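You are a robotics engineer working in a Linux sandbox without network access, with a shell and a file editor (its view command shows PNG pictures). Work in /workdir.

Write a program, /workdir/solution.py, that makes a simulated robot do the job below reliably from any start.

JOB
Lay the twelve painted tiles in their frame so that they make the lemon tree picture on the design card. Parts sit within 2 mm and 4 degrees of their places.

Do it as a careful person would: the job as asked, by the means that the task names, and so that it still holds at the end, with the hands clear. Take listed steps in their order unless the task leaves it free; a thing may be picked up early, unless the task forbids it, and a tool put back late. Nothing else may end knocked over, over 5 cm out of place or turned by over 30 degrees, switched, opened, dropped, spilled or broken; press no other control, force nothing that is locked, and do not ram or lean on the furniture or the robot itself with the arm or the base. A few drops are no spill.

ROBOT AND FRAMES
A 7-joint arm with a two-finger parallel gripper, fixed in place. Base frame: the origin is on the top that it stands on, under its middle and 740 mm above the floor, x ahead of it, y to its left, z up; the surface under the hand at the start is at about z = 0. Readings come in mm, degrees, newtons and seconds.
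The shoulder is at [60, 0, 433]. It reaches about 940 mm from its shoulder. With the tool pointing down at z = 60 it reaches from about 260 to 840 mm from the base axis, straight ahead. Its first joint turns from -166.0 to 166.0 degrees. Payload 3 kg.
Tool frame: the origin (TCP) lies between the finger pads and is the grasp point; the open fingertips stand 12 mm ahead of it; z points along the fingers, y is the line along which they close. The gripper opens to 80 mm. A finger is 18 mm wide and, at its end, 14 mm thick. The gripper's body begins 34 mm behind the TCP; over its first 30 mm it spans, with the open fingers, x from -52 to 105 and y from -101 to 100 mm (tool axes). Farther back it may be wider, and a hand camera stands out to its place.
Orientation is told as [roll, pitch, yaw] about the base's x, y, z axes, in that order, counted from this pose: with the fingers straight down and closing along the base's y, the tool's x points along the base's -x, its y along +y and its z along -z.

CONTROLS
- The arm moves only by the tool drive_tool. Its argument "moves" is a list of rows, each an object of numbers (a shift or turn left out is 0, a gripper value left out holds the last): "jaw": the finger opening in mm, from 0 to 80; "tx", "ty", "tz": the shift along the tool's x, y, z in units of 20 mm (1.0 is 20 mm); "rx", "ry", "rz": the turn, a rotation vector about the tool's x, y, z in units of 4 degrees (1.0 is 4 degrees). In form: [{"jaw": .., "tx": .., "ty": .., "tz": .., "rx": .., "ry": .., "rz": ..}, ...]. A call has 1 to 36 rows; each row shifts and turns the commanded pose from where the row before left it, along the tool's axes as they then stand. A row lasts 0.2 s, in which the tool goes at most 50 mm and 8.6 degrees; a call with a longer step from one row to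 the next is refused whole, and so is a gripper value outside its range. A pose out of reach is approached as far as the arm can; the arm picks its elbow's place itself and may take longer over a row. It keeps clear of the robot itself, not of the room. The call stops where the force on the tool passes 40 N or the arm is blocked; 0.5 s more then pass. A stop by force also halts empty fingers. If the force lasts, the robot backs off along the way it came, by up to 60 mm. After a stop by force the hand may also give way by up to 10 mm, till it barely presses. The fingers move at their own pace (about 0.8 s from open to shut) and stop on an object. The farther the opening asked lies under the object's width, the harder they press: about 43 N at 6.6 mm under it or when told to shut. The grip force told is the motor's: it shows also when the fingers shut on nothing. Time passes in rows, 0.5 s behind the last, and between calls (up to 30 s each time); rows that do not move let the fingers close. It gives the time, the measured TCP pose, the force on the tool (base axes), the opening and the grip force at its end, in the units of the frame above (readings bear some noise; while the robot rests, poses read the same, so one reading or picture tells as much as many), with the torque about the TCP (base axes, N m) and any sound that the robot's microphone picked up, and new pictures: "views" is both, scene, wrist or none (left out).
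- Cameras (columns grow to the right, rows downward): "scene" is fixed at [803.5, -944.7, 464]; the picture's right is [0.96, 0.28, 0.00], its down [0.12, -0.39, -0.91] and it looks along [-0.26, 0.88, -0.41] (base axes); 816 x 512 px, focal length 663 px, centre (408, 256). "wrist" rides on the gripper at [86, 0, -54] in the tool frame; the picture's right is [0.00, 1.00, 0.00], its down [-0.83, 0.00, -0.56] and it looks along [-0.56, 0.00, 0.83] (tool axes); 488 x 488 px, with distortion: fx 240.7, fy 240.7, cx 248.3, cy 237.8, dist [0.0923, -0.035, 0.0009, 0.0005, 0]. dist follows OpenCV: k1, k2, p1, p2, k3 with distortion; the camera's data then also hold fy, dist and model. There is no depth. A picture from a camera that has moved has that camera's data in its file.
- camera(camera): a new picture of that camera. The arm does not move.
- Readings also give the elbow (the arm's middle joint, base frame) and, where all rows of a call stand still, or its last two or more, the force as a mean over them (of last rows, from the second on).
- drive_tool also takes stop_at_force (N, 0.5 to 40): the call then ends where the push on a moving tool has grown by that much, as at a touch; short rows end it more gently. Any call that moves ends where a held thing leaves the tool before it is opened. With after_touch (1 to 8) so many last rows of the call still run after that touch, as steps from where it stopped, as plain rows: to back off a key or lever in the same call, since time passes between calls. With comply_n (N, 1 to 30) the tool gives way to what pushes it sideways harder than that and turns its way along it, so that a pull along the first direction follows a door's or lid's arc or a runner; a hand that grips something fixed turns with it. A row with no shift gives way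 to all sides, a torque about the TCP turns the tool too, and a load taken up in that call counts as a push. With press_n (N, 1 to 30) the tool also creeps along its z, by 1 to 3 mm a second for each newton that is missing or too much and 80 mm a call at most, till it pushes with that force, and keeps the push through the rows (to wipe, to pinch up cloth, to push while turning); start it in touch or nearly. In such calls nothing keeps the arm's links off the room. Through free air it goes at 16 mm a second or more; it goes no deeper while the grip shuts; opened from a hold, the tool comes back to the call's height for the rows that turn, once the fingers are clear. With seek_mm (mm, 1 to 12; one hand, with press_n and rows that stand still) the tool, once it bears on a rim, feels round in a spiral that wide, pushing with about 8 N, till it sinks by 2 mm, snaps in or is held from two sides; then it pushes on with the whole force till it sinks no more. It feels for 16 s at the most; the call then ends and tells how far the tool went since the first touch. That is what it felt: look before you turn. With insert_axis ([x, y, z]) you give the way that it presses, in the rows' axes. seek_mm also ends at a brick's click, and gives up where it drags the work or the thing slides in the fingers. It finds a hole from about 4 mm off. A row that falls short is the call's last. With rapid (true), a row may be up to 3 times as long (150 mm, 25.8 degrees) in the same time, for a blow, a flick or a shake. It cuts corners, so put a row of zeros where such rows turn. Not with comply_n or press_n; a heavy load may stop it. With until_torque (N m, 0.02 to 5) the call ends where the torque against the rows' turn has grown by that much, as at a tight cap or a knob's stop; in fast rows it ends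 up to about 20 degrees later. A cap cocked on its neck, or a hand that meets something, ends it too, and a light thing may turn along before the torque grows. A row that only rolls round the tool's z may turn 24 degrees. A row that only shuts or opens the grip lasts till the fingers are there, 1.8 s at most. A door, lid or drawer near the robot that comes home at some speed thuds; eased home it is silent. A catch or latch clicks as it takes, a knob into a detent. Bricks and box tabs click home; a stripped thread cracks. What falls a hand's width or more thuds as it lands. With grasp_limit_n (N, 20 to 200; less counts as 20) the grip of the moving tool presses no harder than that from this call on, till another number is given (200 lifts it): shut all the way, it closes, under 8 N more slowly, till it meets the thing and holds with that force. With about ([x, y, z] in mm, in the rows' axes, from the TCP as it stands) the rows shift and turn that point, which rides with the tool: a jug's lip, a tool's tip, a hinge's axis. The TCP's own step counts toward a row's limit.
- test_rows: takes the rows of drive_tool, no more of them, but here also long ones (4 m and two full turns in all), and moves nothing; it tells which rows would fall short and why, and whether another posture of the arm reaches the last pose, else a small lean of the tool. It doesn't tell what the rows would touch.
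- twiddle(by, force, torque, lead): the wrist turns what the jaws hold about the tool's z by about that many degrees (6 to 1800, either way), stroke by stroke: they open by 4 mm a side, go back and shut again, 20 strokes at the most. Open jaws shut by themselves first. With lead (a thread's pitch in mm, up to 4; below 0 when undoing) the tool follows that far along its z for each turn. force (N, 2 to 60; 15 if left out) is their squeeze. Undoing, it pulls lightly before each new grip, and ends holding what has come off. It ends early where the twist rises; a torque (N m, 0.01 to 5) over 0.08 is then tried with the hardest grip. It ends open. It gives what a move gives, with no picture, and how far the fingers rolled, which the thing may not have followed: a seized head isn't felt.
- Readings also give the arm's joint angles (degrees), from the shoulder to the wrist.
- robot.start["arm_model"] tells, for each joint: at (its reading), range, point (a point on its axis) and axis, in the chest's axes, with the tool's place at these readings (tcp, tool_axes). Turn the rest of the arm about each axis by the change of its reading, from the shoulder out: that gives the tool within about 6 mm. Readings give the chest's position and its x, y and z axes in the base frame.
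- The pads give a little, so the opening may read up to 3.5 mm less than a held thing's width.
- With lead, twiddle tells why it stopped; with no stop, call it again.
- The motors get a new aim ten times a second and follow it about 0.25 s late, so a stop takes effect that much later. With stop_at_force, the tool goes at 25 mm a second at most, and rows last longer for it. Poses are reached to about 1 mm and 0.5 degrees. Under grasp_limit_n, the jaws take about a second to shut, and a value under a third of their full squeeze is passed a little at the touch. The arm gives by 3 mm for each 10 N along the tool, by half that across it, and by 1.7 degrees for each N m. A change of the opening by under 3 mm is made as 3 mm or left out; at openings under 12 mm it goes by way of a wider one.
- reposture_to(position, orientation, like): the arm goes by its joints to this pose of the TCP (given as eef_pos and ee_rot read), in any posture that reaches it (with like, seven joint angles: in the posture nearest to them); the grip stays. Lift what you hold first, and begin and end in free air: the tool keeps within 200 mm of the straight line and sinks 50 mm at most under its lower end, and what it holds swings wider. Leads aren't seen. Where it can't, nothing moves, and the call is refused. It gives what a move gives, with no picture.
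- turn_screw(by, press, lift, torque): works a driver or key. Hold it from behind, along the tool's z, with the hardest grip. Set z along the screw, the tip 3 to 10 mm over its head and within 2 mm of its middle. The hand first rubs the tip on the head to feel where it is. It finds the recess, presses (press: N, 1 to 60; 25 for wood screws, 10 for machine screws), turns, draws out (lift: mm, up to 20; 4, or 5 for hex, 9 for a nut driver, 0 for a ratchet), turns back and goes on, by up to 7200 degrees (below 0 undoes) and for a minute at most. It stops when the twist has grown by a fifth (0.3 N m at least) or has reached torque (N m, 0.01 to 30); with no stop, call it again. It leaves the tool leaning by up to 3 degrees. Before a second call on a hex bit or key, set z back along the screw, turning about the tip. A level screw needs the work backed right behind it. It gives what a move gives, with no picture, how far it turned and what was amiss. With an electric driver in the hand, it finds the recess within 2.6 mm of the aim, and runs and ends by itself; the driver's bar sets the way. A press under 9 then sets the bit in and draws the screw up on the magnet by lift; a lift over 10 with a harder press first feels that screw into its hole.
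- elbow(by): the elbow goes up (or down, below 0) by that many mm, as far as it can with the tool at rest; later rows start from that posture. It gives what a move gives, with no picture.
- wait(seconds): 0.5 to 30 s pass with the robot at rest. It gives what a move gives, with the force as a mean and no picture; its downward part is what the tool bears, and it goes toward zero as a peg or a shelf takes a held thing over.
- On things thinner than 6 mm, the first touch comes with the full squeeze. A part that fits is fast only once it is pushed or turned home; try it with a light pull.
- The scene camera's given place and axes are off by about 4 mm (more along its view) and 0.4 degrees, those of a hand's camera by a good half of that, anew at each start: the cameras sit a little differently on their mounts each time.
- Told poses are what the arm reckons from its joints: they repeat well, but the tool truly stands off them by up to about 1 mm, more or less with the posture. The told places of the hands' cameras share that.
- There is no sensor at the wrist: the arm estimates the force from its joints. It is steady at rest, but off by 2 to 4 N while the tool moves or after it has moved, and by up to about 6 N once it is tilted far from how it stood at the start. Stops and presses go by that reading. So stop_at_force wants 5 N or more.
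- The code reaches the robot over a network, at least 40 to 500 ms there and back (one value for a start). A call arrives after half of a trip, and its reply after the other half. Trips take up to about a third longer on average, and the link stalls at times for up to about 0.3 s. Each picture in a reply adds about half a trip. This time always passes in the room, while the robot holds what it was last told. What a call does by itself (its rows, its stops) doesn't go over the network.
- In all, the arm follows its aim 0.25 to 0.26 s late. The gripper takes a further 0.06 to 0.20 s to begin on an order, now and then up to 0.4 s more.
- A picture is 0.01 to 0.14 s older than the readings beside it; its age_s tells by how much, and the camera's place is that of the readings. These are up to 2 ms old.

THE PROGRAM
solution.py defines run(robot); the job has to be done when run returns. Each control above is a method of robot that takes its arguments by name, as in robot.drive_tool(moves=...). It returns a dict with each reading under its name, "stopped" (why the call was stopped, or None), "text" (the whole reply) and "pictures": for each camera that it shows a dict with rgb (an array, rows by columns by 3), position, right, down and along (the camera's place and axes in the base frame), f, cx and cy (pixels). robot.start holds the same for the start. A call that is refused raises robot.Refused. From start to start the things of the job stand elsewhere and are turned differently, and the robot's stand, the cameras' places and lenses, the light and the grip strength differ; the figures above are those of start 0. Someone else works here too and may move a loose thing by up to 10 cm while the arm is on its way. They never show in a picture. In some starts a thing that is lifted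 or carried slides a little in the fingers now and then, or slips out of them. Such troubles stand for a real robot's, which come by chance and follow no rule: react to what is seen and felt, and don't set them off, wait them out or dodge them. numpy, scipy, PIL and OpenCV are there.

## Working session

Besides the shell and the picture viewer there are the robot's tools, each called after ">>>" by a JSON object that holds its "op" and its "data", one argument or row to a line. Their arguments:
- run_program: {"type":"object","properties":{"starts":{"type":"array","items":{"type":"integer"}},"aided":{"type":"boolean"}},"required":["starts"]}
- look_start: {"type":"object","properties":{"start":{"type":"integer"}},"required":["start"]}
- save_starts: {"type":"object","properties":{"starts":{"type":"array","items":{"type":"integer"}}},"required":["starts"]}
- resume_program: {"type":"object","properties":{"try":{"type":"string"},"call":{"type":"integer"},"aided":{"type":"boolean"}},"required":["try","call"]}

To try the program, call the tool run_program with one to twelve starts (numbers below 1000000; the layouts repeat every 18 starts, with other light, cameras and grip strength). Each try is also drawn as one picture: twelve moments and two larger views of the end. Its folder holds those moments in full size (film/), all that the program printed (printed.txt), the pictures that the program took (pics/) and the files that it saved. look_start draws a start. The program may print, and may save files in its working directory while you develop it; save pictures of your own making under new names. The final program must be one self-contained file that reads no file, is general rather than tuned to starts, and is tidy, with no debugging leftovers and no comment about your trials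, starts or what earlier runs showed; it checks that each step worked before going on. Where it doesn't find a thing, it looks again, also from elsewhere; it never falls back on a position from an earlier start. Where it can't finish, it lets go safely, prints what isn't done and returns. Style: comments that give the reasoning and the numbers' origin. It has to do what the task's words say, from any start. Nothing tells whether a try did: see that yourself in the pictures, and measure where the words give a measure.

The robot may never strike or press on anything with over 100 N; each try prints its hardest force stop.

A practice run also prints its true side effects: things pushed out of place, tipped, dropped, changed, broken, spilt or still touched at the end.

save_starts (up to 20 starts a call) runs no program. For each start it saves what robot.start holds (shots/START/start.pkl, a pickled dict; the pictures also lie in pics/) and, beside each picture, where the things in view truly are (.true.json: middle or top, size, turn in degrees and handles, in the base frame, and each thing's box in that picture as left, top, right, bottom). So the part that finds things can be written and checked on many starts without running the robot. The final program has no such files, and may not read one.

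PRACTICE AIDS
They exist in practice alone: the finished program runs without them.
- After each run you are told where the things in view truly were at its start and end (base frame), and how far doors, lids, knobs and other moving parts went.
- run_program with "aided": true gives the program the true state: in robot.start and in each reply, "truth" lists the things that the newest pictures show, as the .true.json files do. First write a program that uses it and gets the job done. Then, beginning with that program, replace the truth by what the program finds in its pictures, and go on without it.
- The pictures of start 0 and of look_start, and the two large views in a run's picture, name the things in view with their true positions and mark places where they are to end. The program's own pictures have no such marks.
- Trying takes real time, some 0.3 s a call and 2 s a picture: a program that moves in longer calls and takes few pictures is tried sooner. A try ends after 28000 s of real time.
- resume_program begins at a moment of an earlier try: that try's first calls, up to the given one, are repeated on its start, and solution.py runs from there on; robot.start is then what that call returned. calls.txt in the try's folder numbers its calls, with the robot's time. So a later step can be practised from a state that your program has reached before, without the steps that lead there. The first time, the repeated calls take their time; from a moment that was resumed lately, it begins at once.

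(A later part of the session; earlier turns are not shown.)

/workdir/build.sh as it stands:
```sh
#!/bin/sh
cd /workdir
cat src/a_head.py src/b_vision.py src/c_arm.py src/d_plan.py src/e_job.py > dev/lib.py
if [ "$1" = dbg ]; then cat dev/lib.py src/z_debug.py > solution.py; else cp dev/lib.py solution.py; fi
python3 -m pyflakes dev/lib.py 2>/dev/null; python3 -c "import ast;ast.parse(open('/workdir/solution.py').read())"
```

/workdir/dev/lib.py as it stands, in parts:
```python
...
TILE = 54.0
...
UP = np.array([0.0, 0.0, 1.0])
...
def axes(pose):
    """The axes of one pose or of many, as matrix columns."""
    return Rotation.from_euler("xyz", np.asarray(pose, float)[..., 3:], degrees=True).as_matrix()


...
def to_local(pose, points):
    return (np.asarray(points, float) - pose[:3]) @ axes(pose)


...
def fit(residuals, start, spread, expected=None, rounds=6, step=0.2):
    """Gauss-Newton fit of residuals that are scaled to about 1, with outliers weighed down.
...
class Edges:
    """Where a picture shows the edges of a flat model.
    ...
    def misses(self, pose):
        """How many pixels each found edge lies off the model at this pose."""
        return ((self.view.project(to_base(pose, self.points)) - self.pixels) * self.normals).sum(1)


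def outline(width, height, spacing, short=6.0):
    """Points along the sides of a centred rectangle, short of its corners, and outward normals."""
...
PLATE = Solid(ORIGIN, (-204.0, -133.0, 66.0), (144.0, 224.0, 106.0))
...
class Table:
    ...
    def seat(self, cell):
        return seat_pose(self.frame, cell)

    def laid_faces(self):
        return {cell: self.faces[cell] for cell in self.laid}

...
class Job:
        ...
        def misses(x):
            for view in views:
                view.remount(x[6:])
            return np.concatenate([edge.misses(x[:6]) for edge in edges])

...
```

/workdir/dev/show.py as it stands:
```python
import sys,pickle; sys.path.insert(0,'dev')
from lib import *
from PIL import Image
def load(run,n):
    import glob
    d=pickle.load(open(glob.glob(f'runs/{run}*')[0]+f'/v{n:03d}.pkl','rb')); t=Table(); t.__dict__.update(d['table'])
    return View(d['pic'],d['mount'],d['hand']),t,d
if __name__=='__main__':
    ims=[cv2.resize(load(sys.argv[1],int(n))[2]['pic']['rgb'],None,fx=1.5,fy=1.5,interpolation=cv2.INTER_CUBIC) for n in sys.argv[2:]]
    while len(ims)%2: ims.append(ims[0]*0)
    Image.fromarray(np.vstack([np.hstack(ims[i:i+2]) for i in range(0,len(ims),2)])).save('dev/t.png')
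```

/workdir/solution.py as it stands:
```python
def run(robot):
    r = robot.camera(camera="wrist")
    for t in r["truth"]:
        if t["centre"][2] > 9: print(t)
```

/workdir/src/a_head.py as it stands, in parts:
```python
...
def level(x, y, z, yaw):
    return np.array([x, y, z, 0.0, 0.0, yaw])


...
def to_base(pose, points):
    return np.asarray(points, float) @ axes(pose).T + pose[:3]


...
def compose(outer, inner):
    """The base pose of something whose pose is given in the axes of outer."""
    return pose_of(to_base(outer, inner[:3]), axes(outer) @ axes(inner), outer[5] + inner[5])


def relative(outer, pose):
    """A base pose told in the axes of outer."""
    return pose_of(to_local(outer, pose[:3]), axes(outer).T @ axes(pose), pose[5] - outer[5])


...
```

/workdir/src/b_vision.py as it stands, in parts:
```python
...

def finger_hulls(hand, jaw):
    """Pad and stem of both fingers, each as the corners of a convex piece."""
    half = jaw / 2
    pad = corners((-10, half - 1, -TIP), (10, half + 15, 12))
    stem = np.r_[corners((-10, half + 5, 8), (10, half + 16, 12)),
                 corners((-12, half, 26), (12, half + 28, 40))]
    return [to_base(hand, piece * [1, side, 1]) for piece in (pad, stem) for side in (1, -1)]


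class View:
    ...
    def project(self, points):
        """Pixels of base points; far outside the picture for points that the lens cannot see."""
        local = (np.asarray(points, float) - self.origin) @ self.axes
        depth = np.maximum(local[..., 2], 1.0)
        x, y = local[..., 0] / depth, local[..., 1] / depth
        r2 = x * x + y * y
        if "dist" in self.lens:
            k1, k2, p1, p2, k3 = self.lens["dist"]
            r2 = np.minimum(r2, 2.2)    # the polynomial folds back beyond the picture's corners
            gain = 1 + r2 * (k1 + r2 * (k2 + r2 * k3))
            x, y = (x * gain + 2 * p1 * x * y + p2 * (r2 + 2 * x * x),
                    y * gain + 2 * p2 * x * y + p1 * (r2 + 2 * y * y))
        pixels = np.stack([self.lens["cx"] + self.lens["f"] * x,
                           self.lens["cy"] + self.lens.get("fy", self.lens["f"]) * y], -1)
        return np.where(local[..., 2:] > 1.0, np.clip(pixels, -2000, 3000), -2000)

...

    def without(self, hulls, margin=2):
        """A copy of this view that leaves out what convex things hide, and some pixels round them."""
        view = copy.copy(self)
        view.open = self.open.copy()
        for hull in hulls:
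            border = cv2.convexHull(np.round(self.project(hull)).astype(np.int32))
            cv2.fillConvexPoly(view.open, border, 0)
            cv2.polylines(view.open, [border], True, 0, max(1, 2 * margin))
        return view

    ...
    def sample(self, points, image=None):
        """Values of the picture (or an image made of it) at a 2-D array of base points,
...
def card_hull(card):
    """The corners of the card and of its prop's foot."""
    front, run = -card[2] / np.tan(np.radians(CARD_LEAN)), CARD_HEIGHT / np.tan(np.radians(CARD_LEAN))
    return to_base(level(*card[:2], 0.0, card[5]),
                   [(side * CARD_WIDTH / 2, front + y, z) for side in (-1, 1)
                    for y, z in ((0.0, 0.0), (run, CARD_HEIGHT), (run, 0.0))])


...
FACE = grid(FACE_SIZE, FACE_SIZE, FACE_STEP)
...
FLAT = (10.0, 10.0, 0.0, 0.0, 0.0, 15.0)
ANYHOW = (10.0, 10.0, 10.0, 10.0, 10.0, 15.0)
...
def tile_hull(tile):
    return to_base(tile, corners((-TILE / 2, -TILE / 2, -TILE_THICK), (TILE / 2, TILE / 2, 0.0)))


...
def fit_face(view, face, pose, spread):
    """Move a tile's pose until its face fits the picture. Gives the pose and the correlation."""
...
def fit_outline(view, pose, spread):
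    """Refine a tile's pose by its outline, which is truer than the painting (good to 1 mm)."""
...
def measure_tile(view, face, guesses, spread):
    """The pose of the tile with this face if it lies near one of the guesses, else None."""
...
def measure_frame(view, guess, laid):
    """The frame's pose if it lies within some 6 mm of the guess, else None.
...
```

View /workdir/dev/t.png

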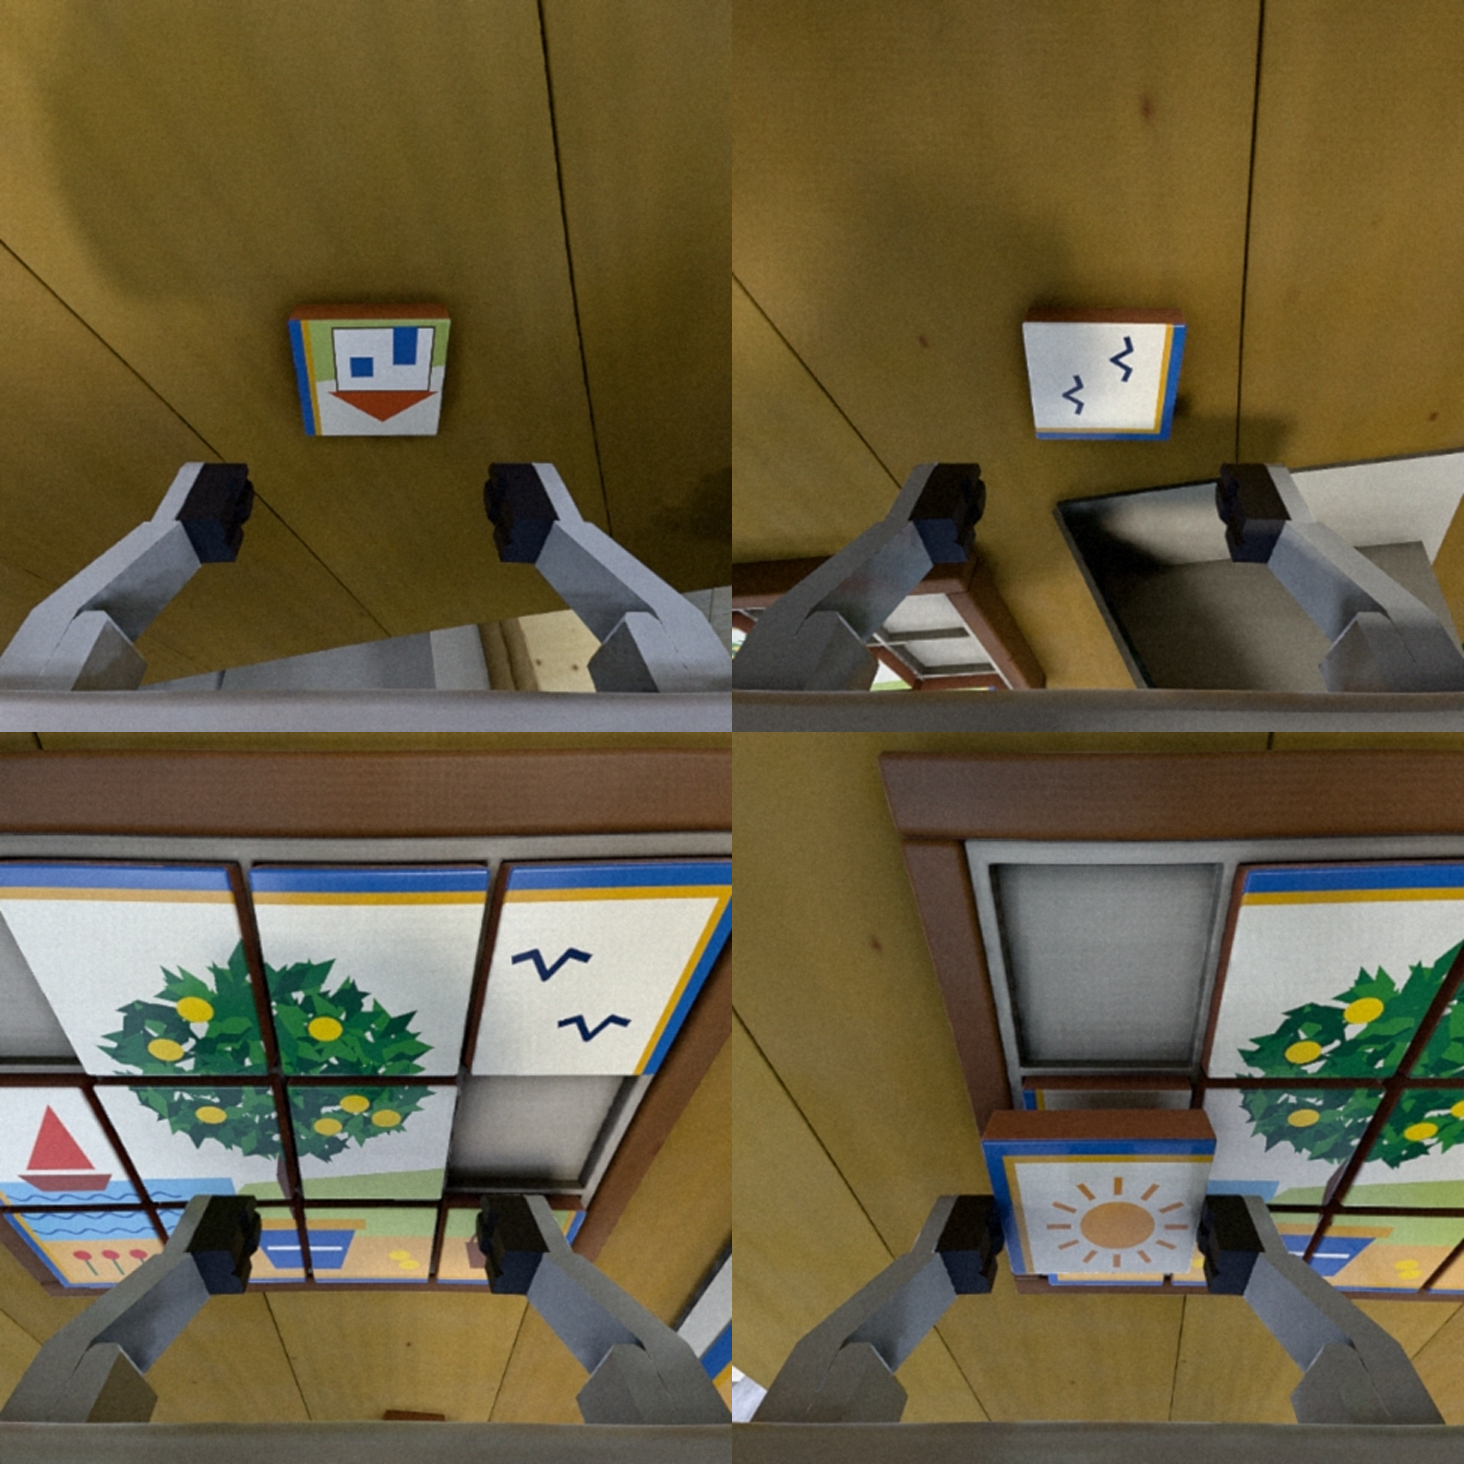

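```bash
cd /workdir && grep STOP runs/010_start0/printed.txt; awk '$2>780 && $2<836' runs/010_start0/calls.txt | tr '\n' ';'; grep -n "press_n\|stop_at_force" -r runs/00[3-7]*/solution.py | head -20; cat runs/005_start0/printed.txt | cut -c1-220 | head -40
```

```text
    STOP stopped in row 1: the force on the tool passed its limit at 40 N (the readings are from after the stop); the commanded pose is now the measured one [ 586.9 -146.6   37.7   -1.2    1.9  -46.5] [-0.7, 0.3, 2.8]
    STOP stopped in row 1: the force on the tool passed its limit at 40 N (the readings are from after the stop); the commanded pose is now the measured one [514.6 205.7  24.9   0.   -0.1 114.3] [0.5, 0.1, 1.1]
532 780.4 s drive_tool;533 780.7 s camera;534 782.0 s test_rows;535 783.8 s drive_tool;536 785.3 s reposture_to;537 785.6 s test_rows;538 790.4 s drive_tool;539 791.6 s reposture_to;540 792.4 s test_rows;541 796.1 s drive_tool;542 801.1 s drive_tool;543 802.1 s drive_tool;544 804.5 s drive_tool;545 806.2 s drive_tool;546 806.5 s camera;547 807.4 s test_rows;548 809.8 s drive_tool;549 814.6 s drive_tool;550 815.5 s drive_tool;551 817.7 s drive_tool;552 819.5 s drive_tool;553 819.7 s camera;554 820.6 s test_rows;555 827.3 s drive_tool;556 832.2 s drive_tool;557 833.2 s drive_tool;558 835.2 s drive_tool;559 835.5 s camera;runs/003_start0/solution.py:57:        r=a.go([q[0],q[1],5],ori(46),step=2,stop_at_force=6)
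runs/004_start0/solution.py:65:        a.go([q[0],q[1],30],ori(46),step=2,stop_at_force=6); a.shot()
runs/005_start0/solution.py:65:    a.go([*(c-22*e),15],Rt,step=2,stop_at_force=6); a.shot(); a.shot('scene')
runs/005_start0/solution.py:74:    a.go([*c,15],ori(-18),step=2,stop_at_force=6); z=a.p[2]-2
runs/006_start0/solution.py:723:        return not self.drive(between(self.aim, goal, 2.5, 2.0), stop_at_force=force)
runs/007_start0/solution.py:862:        return not self.drive(between(self.aim, goal, 2.5, 2.0), stop_at_force=force)
runs/007_start0/solution.py:1117:            self.arm.move([raised(self.arm.aim, CARD_HEIGHT + 75.0 - self.arm.pose[2])], 10.0, stop_at_force=8.0)
go [ 480 -250  120] -> [480.2, -249.9, 119.6] [0.0, -0.1, 0.0] F [0.5, 0.4, 1.4] q [-21.5, 27.9, -7.2, 136.8, 12.6, 15.8, -39.9] None t 2.9
 [20.  0.  0.] err [ 0.   0.5 -0.2] [-0.1, 0.0, -0.1]
 [-20.   0.   0.] err [-0.1  0.3  0.1] [-0.1, -0.1, -0.1]
 [ 0. 20.  0.] err [0.2 0.4 0. ] [-0.1, 0.0, -0.2]
 [  0. -20.   0.] err [0.1 0.4 0. ] [0.0, 0.0, -0.1]
 [ 0.  0. 20.] err [-0.6  0.9  0.1] [-0.1, 0.0, -0.1]
 [  0.   0. -20.] err [0.4 0.5 0.5] [-0.1, -0.1, -0.1]
 [  0.   0. -10.] err [-0.4  0.5  0.4] [-0.1, 0.0, -0.1]
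 [  0.   0. -10.] err [0.1 0.7 0.4] [-0.1, 0.0, -0.1]
 [ 0.  0. -3.] err [ 0.   0.3 -0.1] [-0.1, 0.0, -0.1]
 [ 0.  0. -3.] err [0.1 0.4 0.4] [-0.1, 0.0, -0.1]
 [ 0.  0. -3.] err [ 0.3  0.4 -0.1] [-0.1, 0.0, -0.1]
 [ 0.  0. -3.] err [0.5 0.4 0.7] [-0.1, 0.0, -0.1]
 [ 0.  0. -1.] err [0.1 0.6 0.4] [-0.1, 0.0, -0.1]
 [ 0.  0. -1.] err [0.4 0.5 0.4] [-0.1, 0.0, -0.1]
 [ 0.  0. -1.] err [0.3 0.3 0.3] [-0.1, 0.0, -0.1]
 [1. 0. 0.] err [-0.5  0.3  0.5] [-0.1, 0.0, -0.1]
 [1. 0. 0.] err [-0.8  0.7  0.5] [-0.1, 0.0, -0.1]
 [-1.  0.  0.] err [0.2 0.7 0.6] [-0.1, 0.0, -0.1]
 [-1.  0.  0.] err [0.3 0.4 0.4] [-0.1, 0.0, -0.1]
 [0. 1. 0.] err [-0.1  0.4  0.2] [-0.1, 0.0, -0.1]
 [ 0. -1.  0.] err [0.3 0.4 0.2] [-0.1, 0.0, -0.1]
 [2. 0. 0.] err [-0.1  1.   0.4] [-0.1, 0.0, -0.1]
 [-2.  0.  0.] err [0.  0.1 0.3] [-0.1, 0.0, -0.1]
 [0. 2. 0.] err [0.4 0.4 0.3] [-0.1, 0.0, -0.1]
 [ 0. -2.  0.] err [-0.1 -0.2  0.5] [-0.1, 0.0, -0.1]
slow [ 0.  0. 10.] err [0.3 0.8 0.2] [-0.1, 0.0, -0.1]
slow [  0.   0. -10.] err [0.2 0.6 0.7] [-0.1, 0.0, -0.1]
slow [ 0.  0. 10.] err [-0.2  0.5  0.9] [-0.1, 0.0, -0.1]
slow [  0.   0. -10.] err [-0.4  0.   0.5] [-0.1, 0.0, -0.1]
slow [ 0.  0. 10.] err [0.  0.4 0.3] [-0.1, 0.0, -0.1]
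slow [  0.   0. -10.] err [-0.2  0.   0. ] [-0.1, 0.0, -0.1]
go [ 690 -420  230] -> [690.0, -419.6, 229.9] [0.2, 0.3, 14.9] F [-0.8, -0.1, -0.7] q [-29.9, 51.6, -5.6, 69.6, 5.1, 59.3, -50.9] None t 45.8
go [ 690 -420  230] -> [690.4, -420.1, 230.1] [0.4, -0.1, -75.1] F [0.8, -0.5, -0.1] q [-20.3, 53.1, -20.1, 70.0, 18.8, 59.6, 32.7] None t 49.5
go [ 690 -420  230] -> [691.5, -419.4, 230.0] [0.0, 0.1, -178.6] F [-1.3, -0.1, 1.2] q [5.2, 86.8, -86.2, 65.1, 85.6, 87.8, 118.9] None t 54.1
jaw 0 0.0 33.3 [690.6, -419.7, 230.1] [-0.2, 0.6, 0.6]
go [ 673.7 -294.2  120. ] -> [690.6, -419.7, 230.1] [-0.1, 0.0, -178.7] F [-0.2, 0.6, 0.7] q [5.2, 86.7, -86.0, 65.3, 85.4, 87.8, 118.9] None t 57.0
go [ 673.7 -294.2  120. ] -> [690.3, -418.4, 229.4] [0.0, 0.1, -178.7] F [-0.7, -0.5, 0.9] q [5.7, 89.5, -89.8, 65.7, 89.5, 90.0, 118.7] None t 58.0
0 0 would fall short: row 1, 2, 3, 4, 5, 6, 7 (row 1: joint 7 at its end (1 is at the shoulder); short by 35.0 mm and 4.0 degrees; no clear posture reaches the last pose from here)
0 10 would fall short: row 1, 2, 3, 4, 5, 6, 7 (row 1: joint 7 at its end (1 is at the shoulder); short by 35.0 mm and 4.0 degrees; no clear posture reaches the last pose from here)
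```

```bash
cd /workdir && python3 - <<'EOF'
def sub(path, old, new):
    s = open(path).read()
    assert s.count(old) == 1, (path, old, s.count(old))
    open(path, 'w').write(s.replace(old, new))
sub('src/b_vision.py', '''            border = cv2.convexHull(np.round(self.project(hull)).astype(np.int32))
            cv2.fillConvexPoly(view.open, border, 0)
            cv2.polylines(view.open, [border], True, 0, max(1, 2 * margin))
''', '''            # Corners may lie behind the camera, so take what is in front of it of all lines between them.
            pixels = self.project(np.linspace(hull[:, None], hull[None], 25)).reshape(-1, 2)
            pixels = pixels[np.abs(pixels).max(1) < FAR_OFF]
            if len(pixels):
                border = cv2.convexHull(np.round(pixels).astype(np.int32))
                cv2.fillConvexPoly(view.open, border, 0)
                cv2.polylines(view.open, [border], True, 0, 4)
''')
sub('src/b_vision.py', "def without(self, hulls, margin=2):", "def without(self, hulls):")
sub('src/b_vision.py', "np.clip(pixels, -2000, 3000), -2000)", "np.clip(pixels, -FAR_OFF, FAR_OFF), FAR_OFF)")
sub('src/b_vision.py', '''def finger_hulls(hand, jaw):''', '''FAR_OFF = 3000.0    # a pixel position that stands for anything far outside the picture


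def finger_hulls(hand, jaw):''')
EOF
grep -n "margin" src/*.py; ./build.sh dbg
cat > dev/t_learn.py <<'EOF'
import sys,re,glob; sys.path.insert(0,'dev')
from show import *
np.set_printoptions(precision=1,suppress=True,linewidth=200,sign=' ',floatmode='fixed')
run=sys.argv[1]
def past(v,t,d): return v.without(finger_hulls(v.hand,d['jaw'])+[PLATE.corners,card_hull(t.card)])
learned={}; n=0
for line in open(glob.glob(f'runs/{run}*')[0]+'/printed.txt'):
    m=re.search(r'look (\d+) at',line)
    if m: n=int(m[1]); continue
    m=re.search(r'take \[(\d+)\] True.*array\(\[(.*?)\]',line)
    if m:
        c=int(m[1]); e=np.array(m[2].split(','),float); v,t,d=load(run,n); v=past(v,t,d)
        if e[2]>16: continue
        p,mm=fit_face(v,t.faces[c],level(*e[:2],12.7,e[5]),FLAT); q=fit_outline(v,p,FLAT); q4=fit_outline(v,q,(10,10,5,0,0,15))
        learned[c]=v.sample(to_base(q,FACE))[0]; print(n,'pick',c,'outline-face',relative(p,q)[[0,1,5]],'free z %.1f vs %.1f'%(q4[2],12+.12*c))
    m=re.search(r'tile (\d+) held',line)
    if m:
        c=int(m[1])-1; v,t,d=load(run,n); g=compose(v.hand,d['held'][1])
        a=measure_tile(v,t.faces[c],[g],ANYHOW); b,mm=fit_face(v,learned[c],g,ANYHOW); b2,m2=fit_face(past(v,t,d),learned[c],g,ANYHOW)
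        print(n,'   held',c,relative(v.hand,a),'learned',relative(v.hand,b),round(mm,2),'masked',relative(v.hand,b2),round(m2,2))
    m=re.search(r'tile (\d+) lies',line)
    if m:
        c=int(m[1])-1; v,t,d=load(run,n); v=past(v,t,d); g=t.seat(c)
        a=measure_tile(v,t.faces[c],[g],ANYHOW); b,mm=fit_face(v,learned[c],g,ANYHOW)
        print(n,'   lies',c,relative(g,a),'learned',relative(g,b),round(mm,2))
for n in (11,126):
    v,t,d=load(run,n); tile=compose(v.hand,d['held'][1]); print(measure_frame(past(v,t,d).without([tile_hull(tile)]),t.frame,t.laid_faces()),t.frame)
EOF
python3 dev/t_learn.py 010
```

```text
10 pick 4 outline-face [-0.1 -0.0  0.3] free z 13.6 vs 12.5
13 pick 4 outline-face [ 0.2  0.2  0.4] free z 13.4 vs 12.5
14    held 4 [ 0.6 -0.3 -5.9  0.4  0.6  0.5] learned [ 0.4 -0.3 -5.8  0.0  0.2  0.7] 0.98 masked [-0.0 -0.2 -5.5  0.1  0.5  0.8] 0.98
15    lies 4 [-1.2 -0.5  0.6  1.0 -0.4 -0.0] learned [-0.4 -0.3  0.2 -0.4  0.4  0.3] 0.97
16 pick 6 outline-face [-0.2  0.1 -0.2] free z 13.8 vs 12.7
17    held 6 [  1.2  -0.3  -7.4   0.2   1.0 -89.7] learned [  2.4  -0.2  -8.5   1.2   0.7 -89.9] 0.98 masked [  1.7  -0.2  -7.9   0.8   0.8 -89.8] 0.98
18    held 6 [  1.1  -0.1  -7.3  -0.1   0.5 -89.8] learned [  2.5  -0.1  -8.6   1.1   0.6 -90.1] 0.98 masked [  2.2  -0.1  -8.3   0.9   0.5 -90.1] 0.98
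19    lies 6 [ 0.2  0.3  0.7 -0.9  0.1  0.1] learned [ 0.4  0.3  0.6 -1.2  0.5  0.6] 0.99
20 pick 8 outline-face [ 0.4  0.3 -0.4] free z 13.4 vs 13.0
21    held 8 [ -1.3  -0.0  -5.6  -0.2  -0.0 -89.8] learned [  0.1  -0.5  -6.8   0.7   0.5 -89.5] 0.92 masked [  0.2  -0.5  -6.8   0.7   0.5 -89.5] 0.92
22    lies 8 [-0.5 -1.8  1.1  3.5  0.8  0.5] learned [-0.4 -0.5  0.4  0.0 -1.1 -0.4] 0.96
29 pick 10 outline-face [-0.0  0.0 -0.5] free z 14.2 vs 13.2
30    held 10 [ -0.7  -0.2  -8.0   0.9   0.0 -90.1] learned [ -0.3  -0.4  -8.6   1.4  -0.4 -90.9] 0.94 masked [ -1.2  -0.5  -7.9   0.8  -0.4 -90.8] 0.95
31    held 10 [ -0.7  -0.2  -8.0   0.9  -0.0 -90.1] learned [ -0.1  -0.4  -8.7   1.4  -0.4 -90.9] 0.94 masked [ -1.0  -0.5  -8.0   0.8  -0.4 -90.8] 0.95
32    held 10 [ -0.7  -0.1  -8.0   0.1  -0.3 -90.2] learned [ -0.3  -0.4  -8.6   1.0  -0.0 -90.6] 0.94 masked [ -1.3  -0.5  -7.7   0.4  -0.2 -90.7] 0.95
33    held 10 [ -0.8  -0.1  -7.9  -0.0  -0.0 -90.0] learned [ -0.7  -0.4  -8.2   0.5  -0.1 -90.7] 0.94 masked [ -1.4  -0.5  -7.6   0.0  -0.0 -90.5] 0.95
34    lies 10 [-0.1 -1.3  1.7  3.2 -0.9  0.3] learned [ 0.2 -0.1  1.5 -0.3  0.1  0.2] 0.92
41 pick 9 outline-face [-0.4  0.3  0.2] free z 14.0 vs 13.1
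42    held 9 [  0.1  -0.2  -4.5   0.0  -0.0 -89.8] learned [  2.3  -0.1  -6.4   1.2   0.0 -89.4] 0.97 masked [  1.8  -0.0  -6.0   0.9  -0.1 -89.6] 0.97
43    held 9 [  0.1  -0.2  -4.6   0.1  -0.1 -89.9] learned [  2.1  -0.1  -6.2   1.1  -0.0 -89.4] 0.96 masked [  1.4   0.0  -5.7   0.7  -0.2 -89.8] 0.97
44    held 9 [  0.1  -0.2  -4.6   0.1  -0.1 -89.9] learned [  2.2  -0.1  -6.3   1.1   0.0 -89.4] 0.96 masked [  1.6   0.0  -5.8   0.8  -0.2 -89.6] 0.97
45    held 9 [ -3.3  -0.7  -1.9  -1.7   2.8 -85.8] learned [  2.2  -0.1  -6.3   1.1   0.2 -89.2] 0.96 masked [  1.0   0.1  -5.5   0.5  -0.4 -90.0] 0.97
46    held 9 [  0.1  -0.1  -4.5   0.1  -0.1 -89.9] learned [  1.8   0.0  -6.0   0.9  -0.1 -89.5] 0.97 masked [  1.5   0.1  -5.8   0.8  -0.2 -89.7] 0.97
57 pick 9 outline-face [-0.4  0.1 -0.8] free z 14.1 vs 13.1
58    held 9 [   5.8    1.9  -14.7   -4.9    1.2 -270.5] learned [   5.4   -0.2  -14.1   -3.8   -0.6 -268.7] 0.95 masked [   3.2   -0.4  -12.3   -2.6   -0.1 -269.3] 0.95
59    lies 9 [-0.1  3.1  4.7  7.5 -0.5  1.1] learned [-0.3  3.2  5.0  8.4  0.1  0.7] 0.94
64 pick 5 outline-face [ 0.1  0.2 -0.2] free z 13.5 vs 12.6
65    held 5 [ 0.1 -0.1 -6.3 -1.0 -1.1 -0.0] learned [-0.2 -0.3 -6.3 -0.1 -0.6  0.1] 0.95 masked [ 0.1 -0.2 -6.6 -0.1 -0.8  0.0] 0.96
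66    held 5 [ 0.0 -0.1 -6.3 -1.0 -1.0 -0.1] learned [-0.4 -0.3 -6.2 -0.2 -0.5  0.1] 0.95 masked [-0.1 -0.2 -6.4 -0.1 -0.7  0.0] 0.95
67    held 5 [-0.2 -0.4 -6.2  0.2 -0.6  0.0] learned [ 0.0 -0.2 -6.5 -0.1 -0.7  0.1] 0.95 masked [-0.1 -0.2 -6.4 -0.2 -0.7 -0.1] 0.96
68    held 5 [ 0.1 -0.1 -6.3 -1.1 -1.1 -0.2] learned [-0.1 -0.3 -6.4 -0.0 -0.6  0.2] 0.95 masked [-0.1 -0.3 -6.4 -0.1 -0.6  0.1] 0.96
69    held 5 [-0.2 -0.5 -6.4  0.6 -0.4  0.4] learned [-0.5 -0.3 -6.2 -0.3 -0.5 -0.1] 0.95 masked [-0.1 -0.2 -6.5 -0.2 -0.7 -0.0] 0.96
71 pick 5 outline-face [-0.4  0.1 -0.1] free z 12.9 vs 12.6
72    held 5 [  0.1  -0.3  -8.1  -0.6   0.2 -89.7] learned [  1.3  -0.1  -9.2   0.6   0.3 -89.3] 0.98 masked [  1.5  -0.2  -9.3   0.7   0.4 -89.1] 0.98
73    lies 5 [ 0.1  0.6  0.8 -1.3  0.6  0.3] learned [-0.1  0.8  0.1 -0.3  1.2  0.7] 0.97
74 pick 11 outline-face [-0.6  0.6 -0.1] free z 13.4 vs 13.3
75    held 11 [-1.5 -0.2 -4.8  0.0  0.1  0.1] learned [-0.4 -0.1 -5.6 -0.5 -0.4  0.0] 0.81 masked [-0.0  0.0 -6.3  0.0  0.0  0.0] 0.0
76    held 11 [-1.5 -0.2 -4.7 -0.3  0.1 -0.0] learned [-0.6 -0.1 -5.5 -0.4 -0.2 -0.0] 0.81 masked [-1.5 -0.2 -4.8 -0.0  0.0  0.1] 0.0
77    held 11 [-1.6 -0.2 -4.7 -0.3  0.2 -0.1] learned [-0.6 -0.0 -5.5 -0.6 -0.2 -0.2] 0.81 masked [-1.5 -0.2 -4.7  0.0  0.0 -0.0] 0.0
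78    lies 11 [-1.0 -0.3  1.2  0.3 -1.2 -0.3] learned [-0.4 -0.1  0.1  0.2 -0.2 -0.1] 0.83
81 pick 1 outline-face [-0.1  0.5  0.4] free z 13.2 vs 12.1
82    held 1 [ -0.4  -0.2  -5.4  -0.2  -0.2 -90.5] learned [  0.3  -0.4  -5.8   0.4   0.2 -89.9] 0.98 masked [  0.1  -0.3  -5.7   0.3   0.3 -89.7] 0.98
83    lies 1 [ 0.0 -0.4  0.6  2.9  0.7  0.2] learned [ 0.1 -0.2  0.5 -1.2  0.6  0.7] 0.97
96 pick 3 outline-face [-0.3 -0.0  0.3] free z 13.1 vs 12.4
97    held 3 [  0.1  -0.2  -6.0  -0.3  -0.1 -90.0] learned [  0.5  -0.2  -6.4   0.6  -0.4 -89.8] 0.98 masked [  0.4  -0.2  -6.3   0.5  -0.3 -89.8] 0.98
98    lies 3 [-0.0 -0.6  0.5 -0.4  0.6 -0.1] learned [-0.2 -0.5  0.3 -0.3 -0.6 -0.0] 0.98
99 pick 2 outline-face [-0.2  0.1  0.2] free z 12.8 vs 12.2
100    held 2 [   2.1   -0.1   -8.7   -0.3    0.4 -269.8] learned [   3.7   -0.2  -10.2   -1.6    0.1 -269.9] 0.9 masked [   3.4   -0.1   -9.9   -1.4    0.1 -269.9] 0.9
104 pick 7 outline-face [-0.3  0.1  0.4] free z 13.7 vs 12.8
105    held 7 [-0.3 -0.3 -7.0  0.7  0.1  0.2] learned [-0.0 -0.2 -7.4  0.1 -0.3 -0.1] 0.98 masked [ 0.0 -0.0 -8.3  0.0  0.0  0.0] 0.0
106    held 7 [-0.3 -0.3 -7.0  0.7  0.1  0.2] learned [ 0.2 -0.3 -7.5  0.1 -0.3 -0.0] 0.98 masked [-0.3 -0.3 -7.0 -0.0  0.0  0.2] 0.0
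107    held 7 [-0.4 -0.4 -6.9  0.7  0.2  0.3] learned [ 0.1 -0.3 -7.4  0.1 -0.2 -0.0] 0.98 masked [-0.3 -0.3 -7.0 -0.0  0.0  0.2] 0.0
108    held 7 [-0.4 -0.4 -7.0  0.7  0.1  0.3] learned [-0.0 -0.3 -7.4  0.1 -0.3 -0.0] 0.98 masked [-0.4 -0.4 -6.9  0.0  0.0  0.3] 0.0
109    held 7 [-0.4 -0.3 -7.0  0.5  0.0  0.2] learned [ 0.2 -0.3 -7.6  0.0 -0.5 -0.1] 0.98 masked [-0.4 -0.4 -7.0  0.0  0.0  0.3] 0.0
113 pick 7 outline-face [-0.3 -0.3  0.3] free z 13.4 vs 12.8
114    held 7 [  -0.7   -0.2   -7.9   -0.3    0.7 -270.4] learned [  -0.1   -0.2   -8.3   -0.9    0.3 -269.8] 0.95 masked [  -0.3   -0.3   -8.2   -0.8    0.3 -269.7] 0.96
115    held 7 [  -0.6   -0.3   -7.9   -0.5    0.5 -270.4] learned [  -0.1   -0.2   -8.4   -1.0    0.3 -269.8] 0.95 masked [  -0.2   -0.2   -8.3   -0.9    0.4 -269.7] 0.96
116    held 7 [  -0.6   -0.3   -7.8   -0.6    0.3 -270.4] learned [  -0.1   -0.2   -8.3   -1.3    0.1 -269.8] 0.95 masked [  -0.3   -0.3   -8.1   -1.2    0.2 -269.6] 0.96
117    held 7 [  -0.6   -0.3   -7.8   -0.6    0.2 -270.3] learned [  -0.2   -0.2   -8.2   -1.2    0.2 -269.7] 0.95 masked [  -0.5   -0.2   -8.0   -1.0    0.3 -269.6] 0.96
118    held 7 [  -0.7   -0.3   -7.8   -0.6    0.2 -270.2] learned [  -0.1   -0.2   -8.3   -1.4    0.1 -269.7] 0.94 masked [  -0.3   -0.3   -8.2   -1.3    0.2 -269.6] 0.95
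122 pick 7 outline-face [-0.7  0.1  0.7] free z 13.6 vs 12.8
123    held 7 [  0.2  -0.3  -8.0  -0.0   0.1 -89.9] learned [  0.6  -0.0  -8.5   0.1   0.1 -90.0] 0.95 masked [  0.5  -0.0  -8.4   0.0   0.1 -90.0] 0.95
124    lies 7 [ 0.2 -0.2  0.9 -0.6 -0.1 -0.3] learned [ 0.1  0.0 -0.3  0.1  1.0 -0.0] 0.94
125 pick 0 outline-face [-0.1  0.0  0.0] free z 13.3 vs 12.0
128 pick 0 outline-face [ 0.4 -0.0 -0.2] free z 12.9 vs 12.0
129    held 0 [ 0.2 -0.3 -8.5  0.2  0.6 -0.2] learned [ 1.3 -0.3 -9.3  0.3 -0.5  0.1] 0.97 masked [ 1.2 -0.2 -9.2  0.3 -0.4  0.1] 0.97
130    lies 0 [-0.4  0.6 -0.2 -0.0 -1.8 -0.1] learned [ 1.1  0.6 -1.5 -0.9 -1.9 -0.5] 0.96
[ 534.0 -114.0   18.0   -0.0    0.0   46.5] [ 534.4 -114.0   18.0    0.0    0.0   46.5]
[ 516.3 -133.7   18.2    0.0    0.1   42.3] [ 516.5 -133.5   18.1    0.0   -0.1   42.3]
```

```bash
cd /workdir && cat > dev/t_out2.py <<'EOF'
import sys,re,glob; sys.path.insert(0,'dev')
from show import *
import lib
np.set_printoptions(precision=2,suppress=True,linewidth=200,sign=' ',floatmode='fixed')
run='010'
def fo(view, pose, spread,a,b,c):
    points, outward = outline(TILE, TILE, 3.5, 5.0)
    side_shows = ((to_local(pose, view.origin) - points) * outward).sum(1, keepdims=True) > 0
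    points = points - np.where(side_shows, a*UP, b * UP + c * outward)
    expected = pose
    for reach in (1.8, 1.4, 1.2):
        edges = Edges(view, view.rgb, pose, points, outward, reach, 8.0)
        if edges.found.sum() >= 20:
            pose = fit(lambda p: edges.misses(p) / (0.25 * reach), pose, spread, expected, step=0.05)
    return pose
picks=[];helds=[];n=0
for line in open(glob.glob(f'runs/{run}*')[0]+'/printed.txt'):
    m=re.search(r'look (\d+) at',line)
    if m: n=int(m[1]); continue
    m=re.search(r'take \[(\d+)\] True.*array\(\[(.*?)\]',line)
    if m:
        c=int(m[1]); e=np.array(m[2].split(','),float); v,t,d=load(run,n)
        if e[2]<16: picks.append((v,c,fit_face(v,t.faces[c],level(*e[:2],12.7,e[5]),FLAT)[0])); fresh=True
    m=re.search(r'tile (\d+) held',line)
    if m and fresh:
        fresh=False; c=int(m[1])-1; v,t,d=load(run,n)
        if n!=58: helds.append((v,c,fit_face(v,t.faces[c],compose(v.hand,d['held'][1]),FLAT)[0],picks[-1][0].hand))
for a,b,c in ((1,.3,.25),(1,.3,0),(.5,.3,.1),(.5,0,0),(0,0,0),(.3,.3,.1),(.6,.3,0),(1,1,0)):
    E=[];H=[]
    for v,cell,p in picks:
        q=relative(level(*v.hand[:3],v.hand[5]),fo(v,p,ANYHOW,a,b,c)); nrm=axes(q)[:,2]
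        E.append([q[2]+v.hand[2]-12-.12*cell,np.degrees(nrm[0]),np.degrees(nrm[1]),q[0]])
    for v,cell,p,_ in helds:
        q=relative(v.hand,fo(v,p,ANYHOW,a,b,c)); nrm=axes(q)[:,2]
        H.append([q[0],q[1],q[2]-12-.12*cell+(19 if q[2]>-7 else 21),np.degrees(nrm[0]),np.degrees(nrm[1])])
    print((a,b,c),'pick z,tiltx,tilty,x',np.mean(E,0),np.std(E,0),'held',np.median(H,0),np.std(H,0))
v,t,d=load(run,74); v2=load(run,75)[0]
ims=[cv2.resize(x.rgb[y0:y0+200,148:348],None,fx=4,fy=4,interpolation=cv2.INTER_CUBIC) for x,y0 in ((v,150),(v2,210))]
Image.fromarray(np.clip(np.hstack(ims),0,255).astype(np.uint8)).save('dev/t.png')
EOF
python3 dev/t_out2.py
```

```text
(1, 0.3, 0.25) pick z,tiltx,tilty,x [ 1.07  0.68 -0.16 -0.66] [ 0.29  0.31  0.49  1.31] held [ 0.06 -0.22  0.45  0.09 -0.07] [ 0.88  0.12  0.50  0.40  0.42]
(1, 0.3, 0) pick z,tiltx,tilty,x [ 0.12  0.38 -0.15 -0.07] [ 0.27  0.31  0.52  1.32] held [ 0.65 -0.23  0.10 -0.10  0.02] [ 0.89  0.12  0.57  0.41  0.42]
(0.5, 0.3, 0.1) pick z,tiltx,tilty,x [ 0.53  0.16 -0.13 -0.52] [ 0.27  0.31  0.50  1.30] held [ 0.07 -0.22  0.18 -0.37 -0.08] [ 0.88  0.13  0.50  0.40  0.47]
(0.5, 0, 0) pick z,tiltx,tilty,x [-0.16  0.24 -0.17 -0.16] [ 0.27  0.31  0.50  1.31] held [ 0.51 -0.21 -0.20 -0.28  0.02] [ 0.88  0.09  0.60  0.45  0.47]
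(0, 0, 0) pick z,tiltx,tilty,x [-0.13 -0.09 -0.15 -0.37] [ 0.26  0.31  0.50  1.30] held [ 0.17 -0.26 -0.18 -0.52 -0.06] [ 0.87  0.09  0.58  0.44  0.44]
(0.3, 0.3, 0.1) pick z,tiltx,tilty,x [ 0.56  0.04 -0.09 -0.61] [ 0.27  0.29  0.51  1.30] held [-0.07 -0.24  0.18 -0.50 -0.17] [ 0.87  0.15  0.51  0.40  0.52]
(0.6, 0.3, 0) pick z,tiltx,tilty,x [ 0.15  0.11 -0.16 -0.25] [ 0.27  0.30  0.47  1.30] held [ 0.37 -0.22  0.11 -0.39 -0.13] [ 0.88  0.14  0.56  0.37  0.48]
(1, 1, 0) pick z,tiltx,tilty,x [ 0.87 -0.08 -0.15 -0.37] [ 0.26  0.30  0.51  1.30] held [ 0.15 -0.23  0.63 -0.37 -0.05] [ 1.25  0.32  0.74  0.75  0.35]
```

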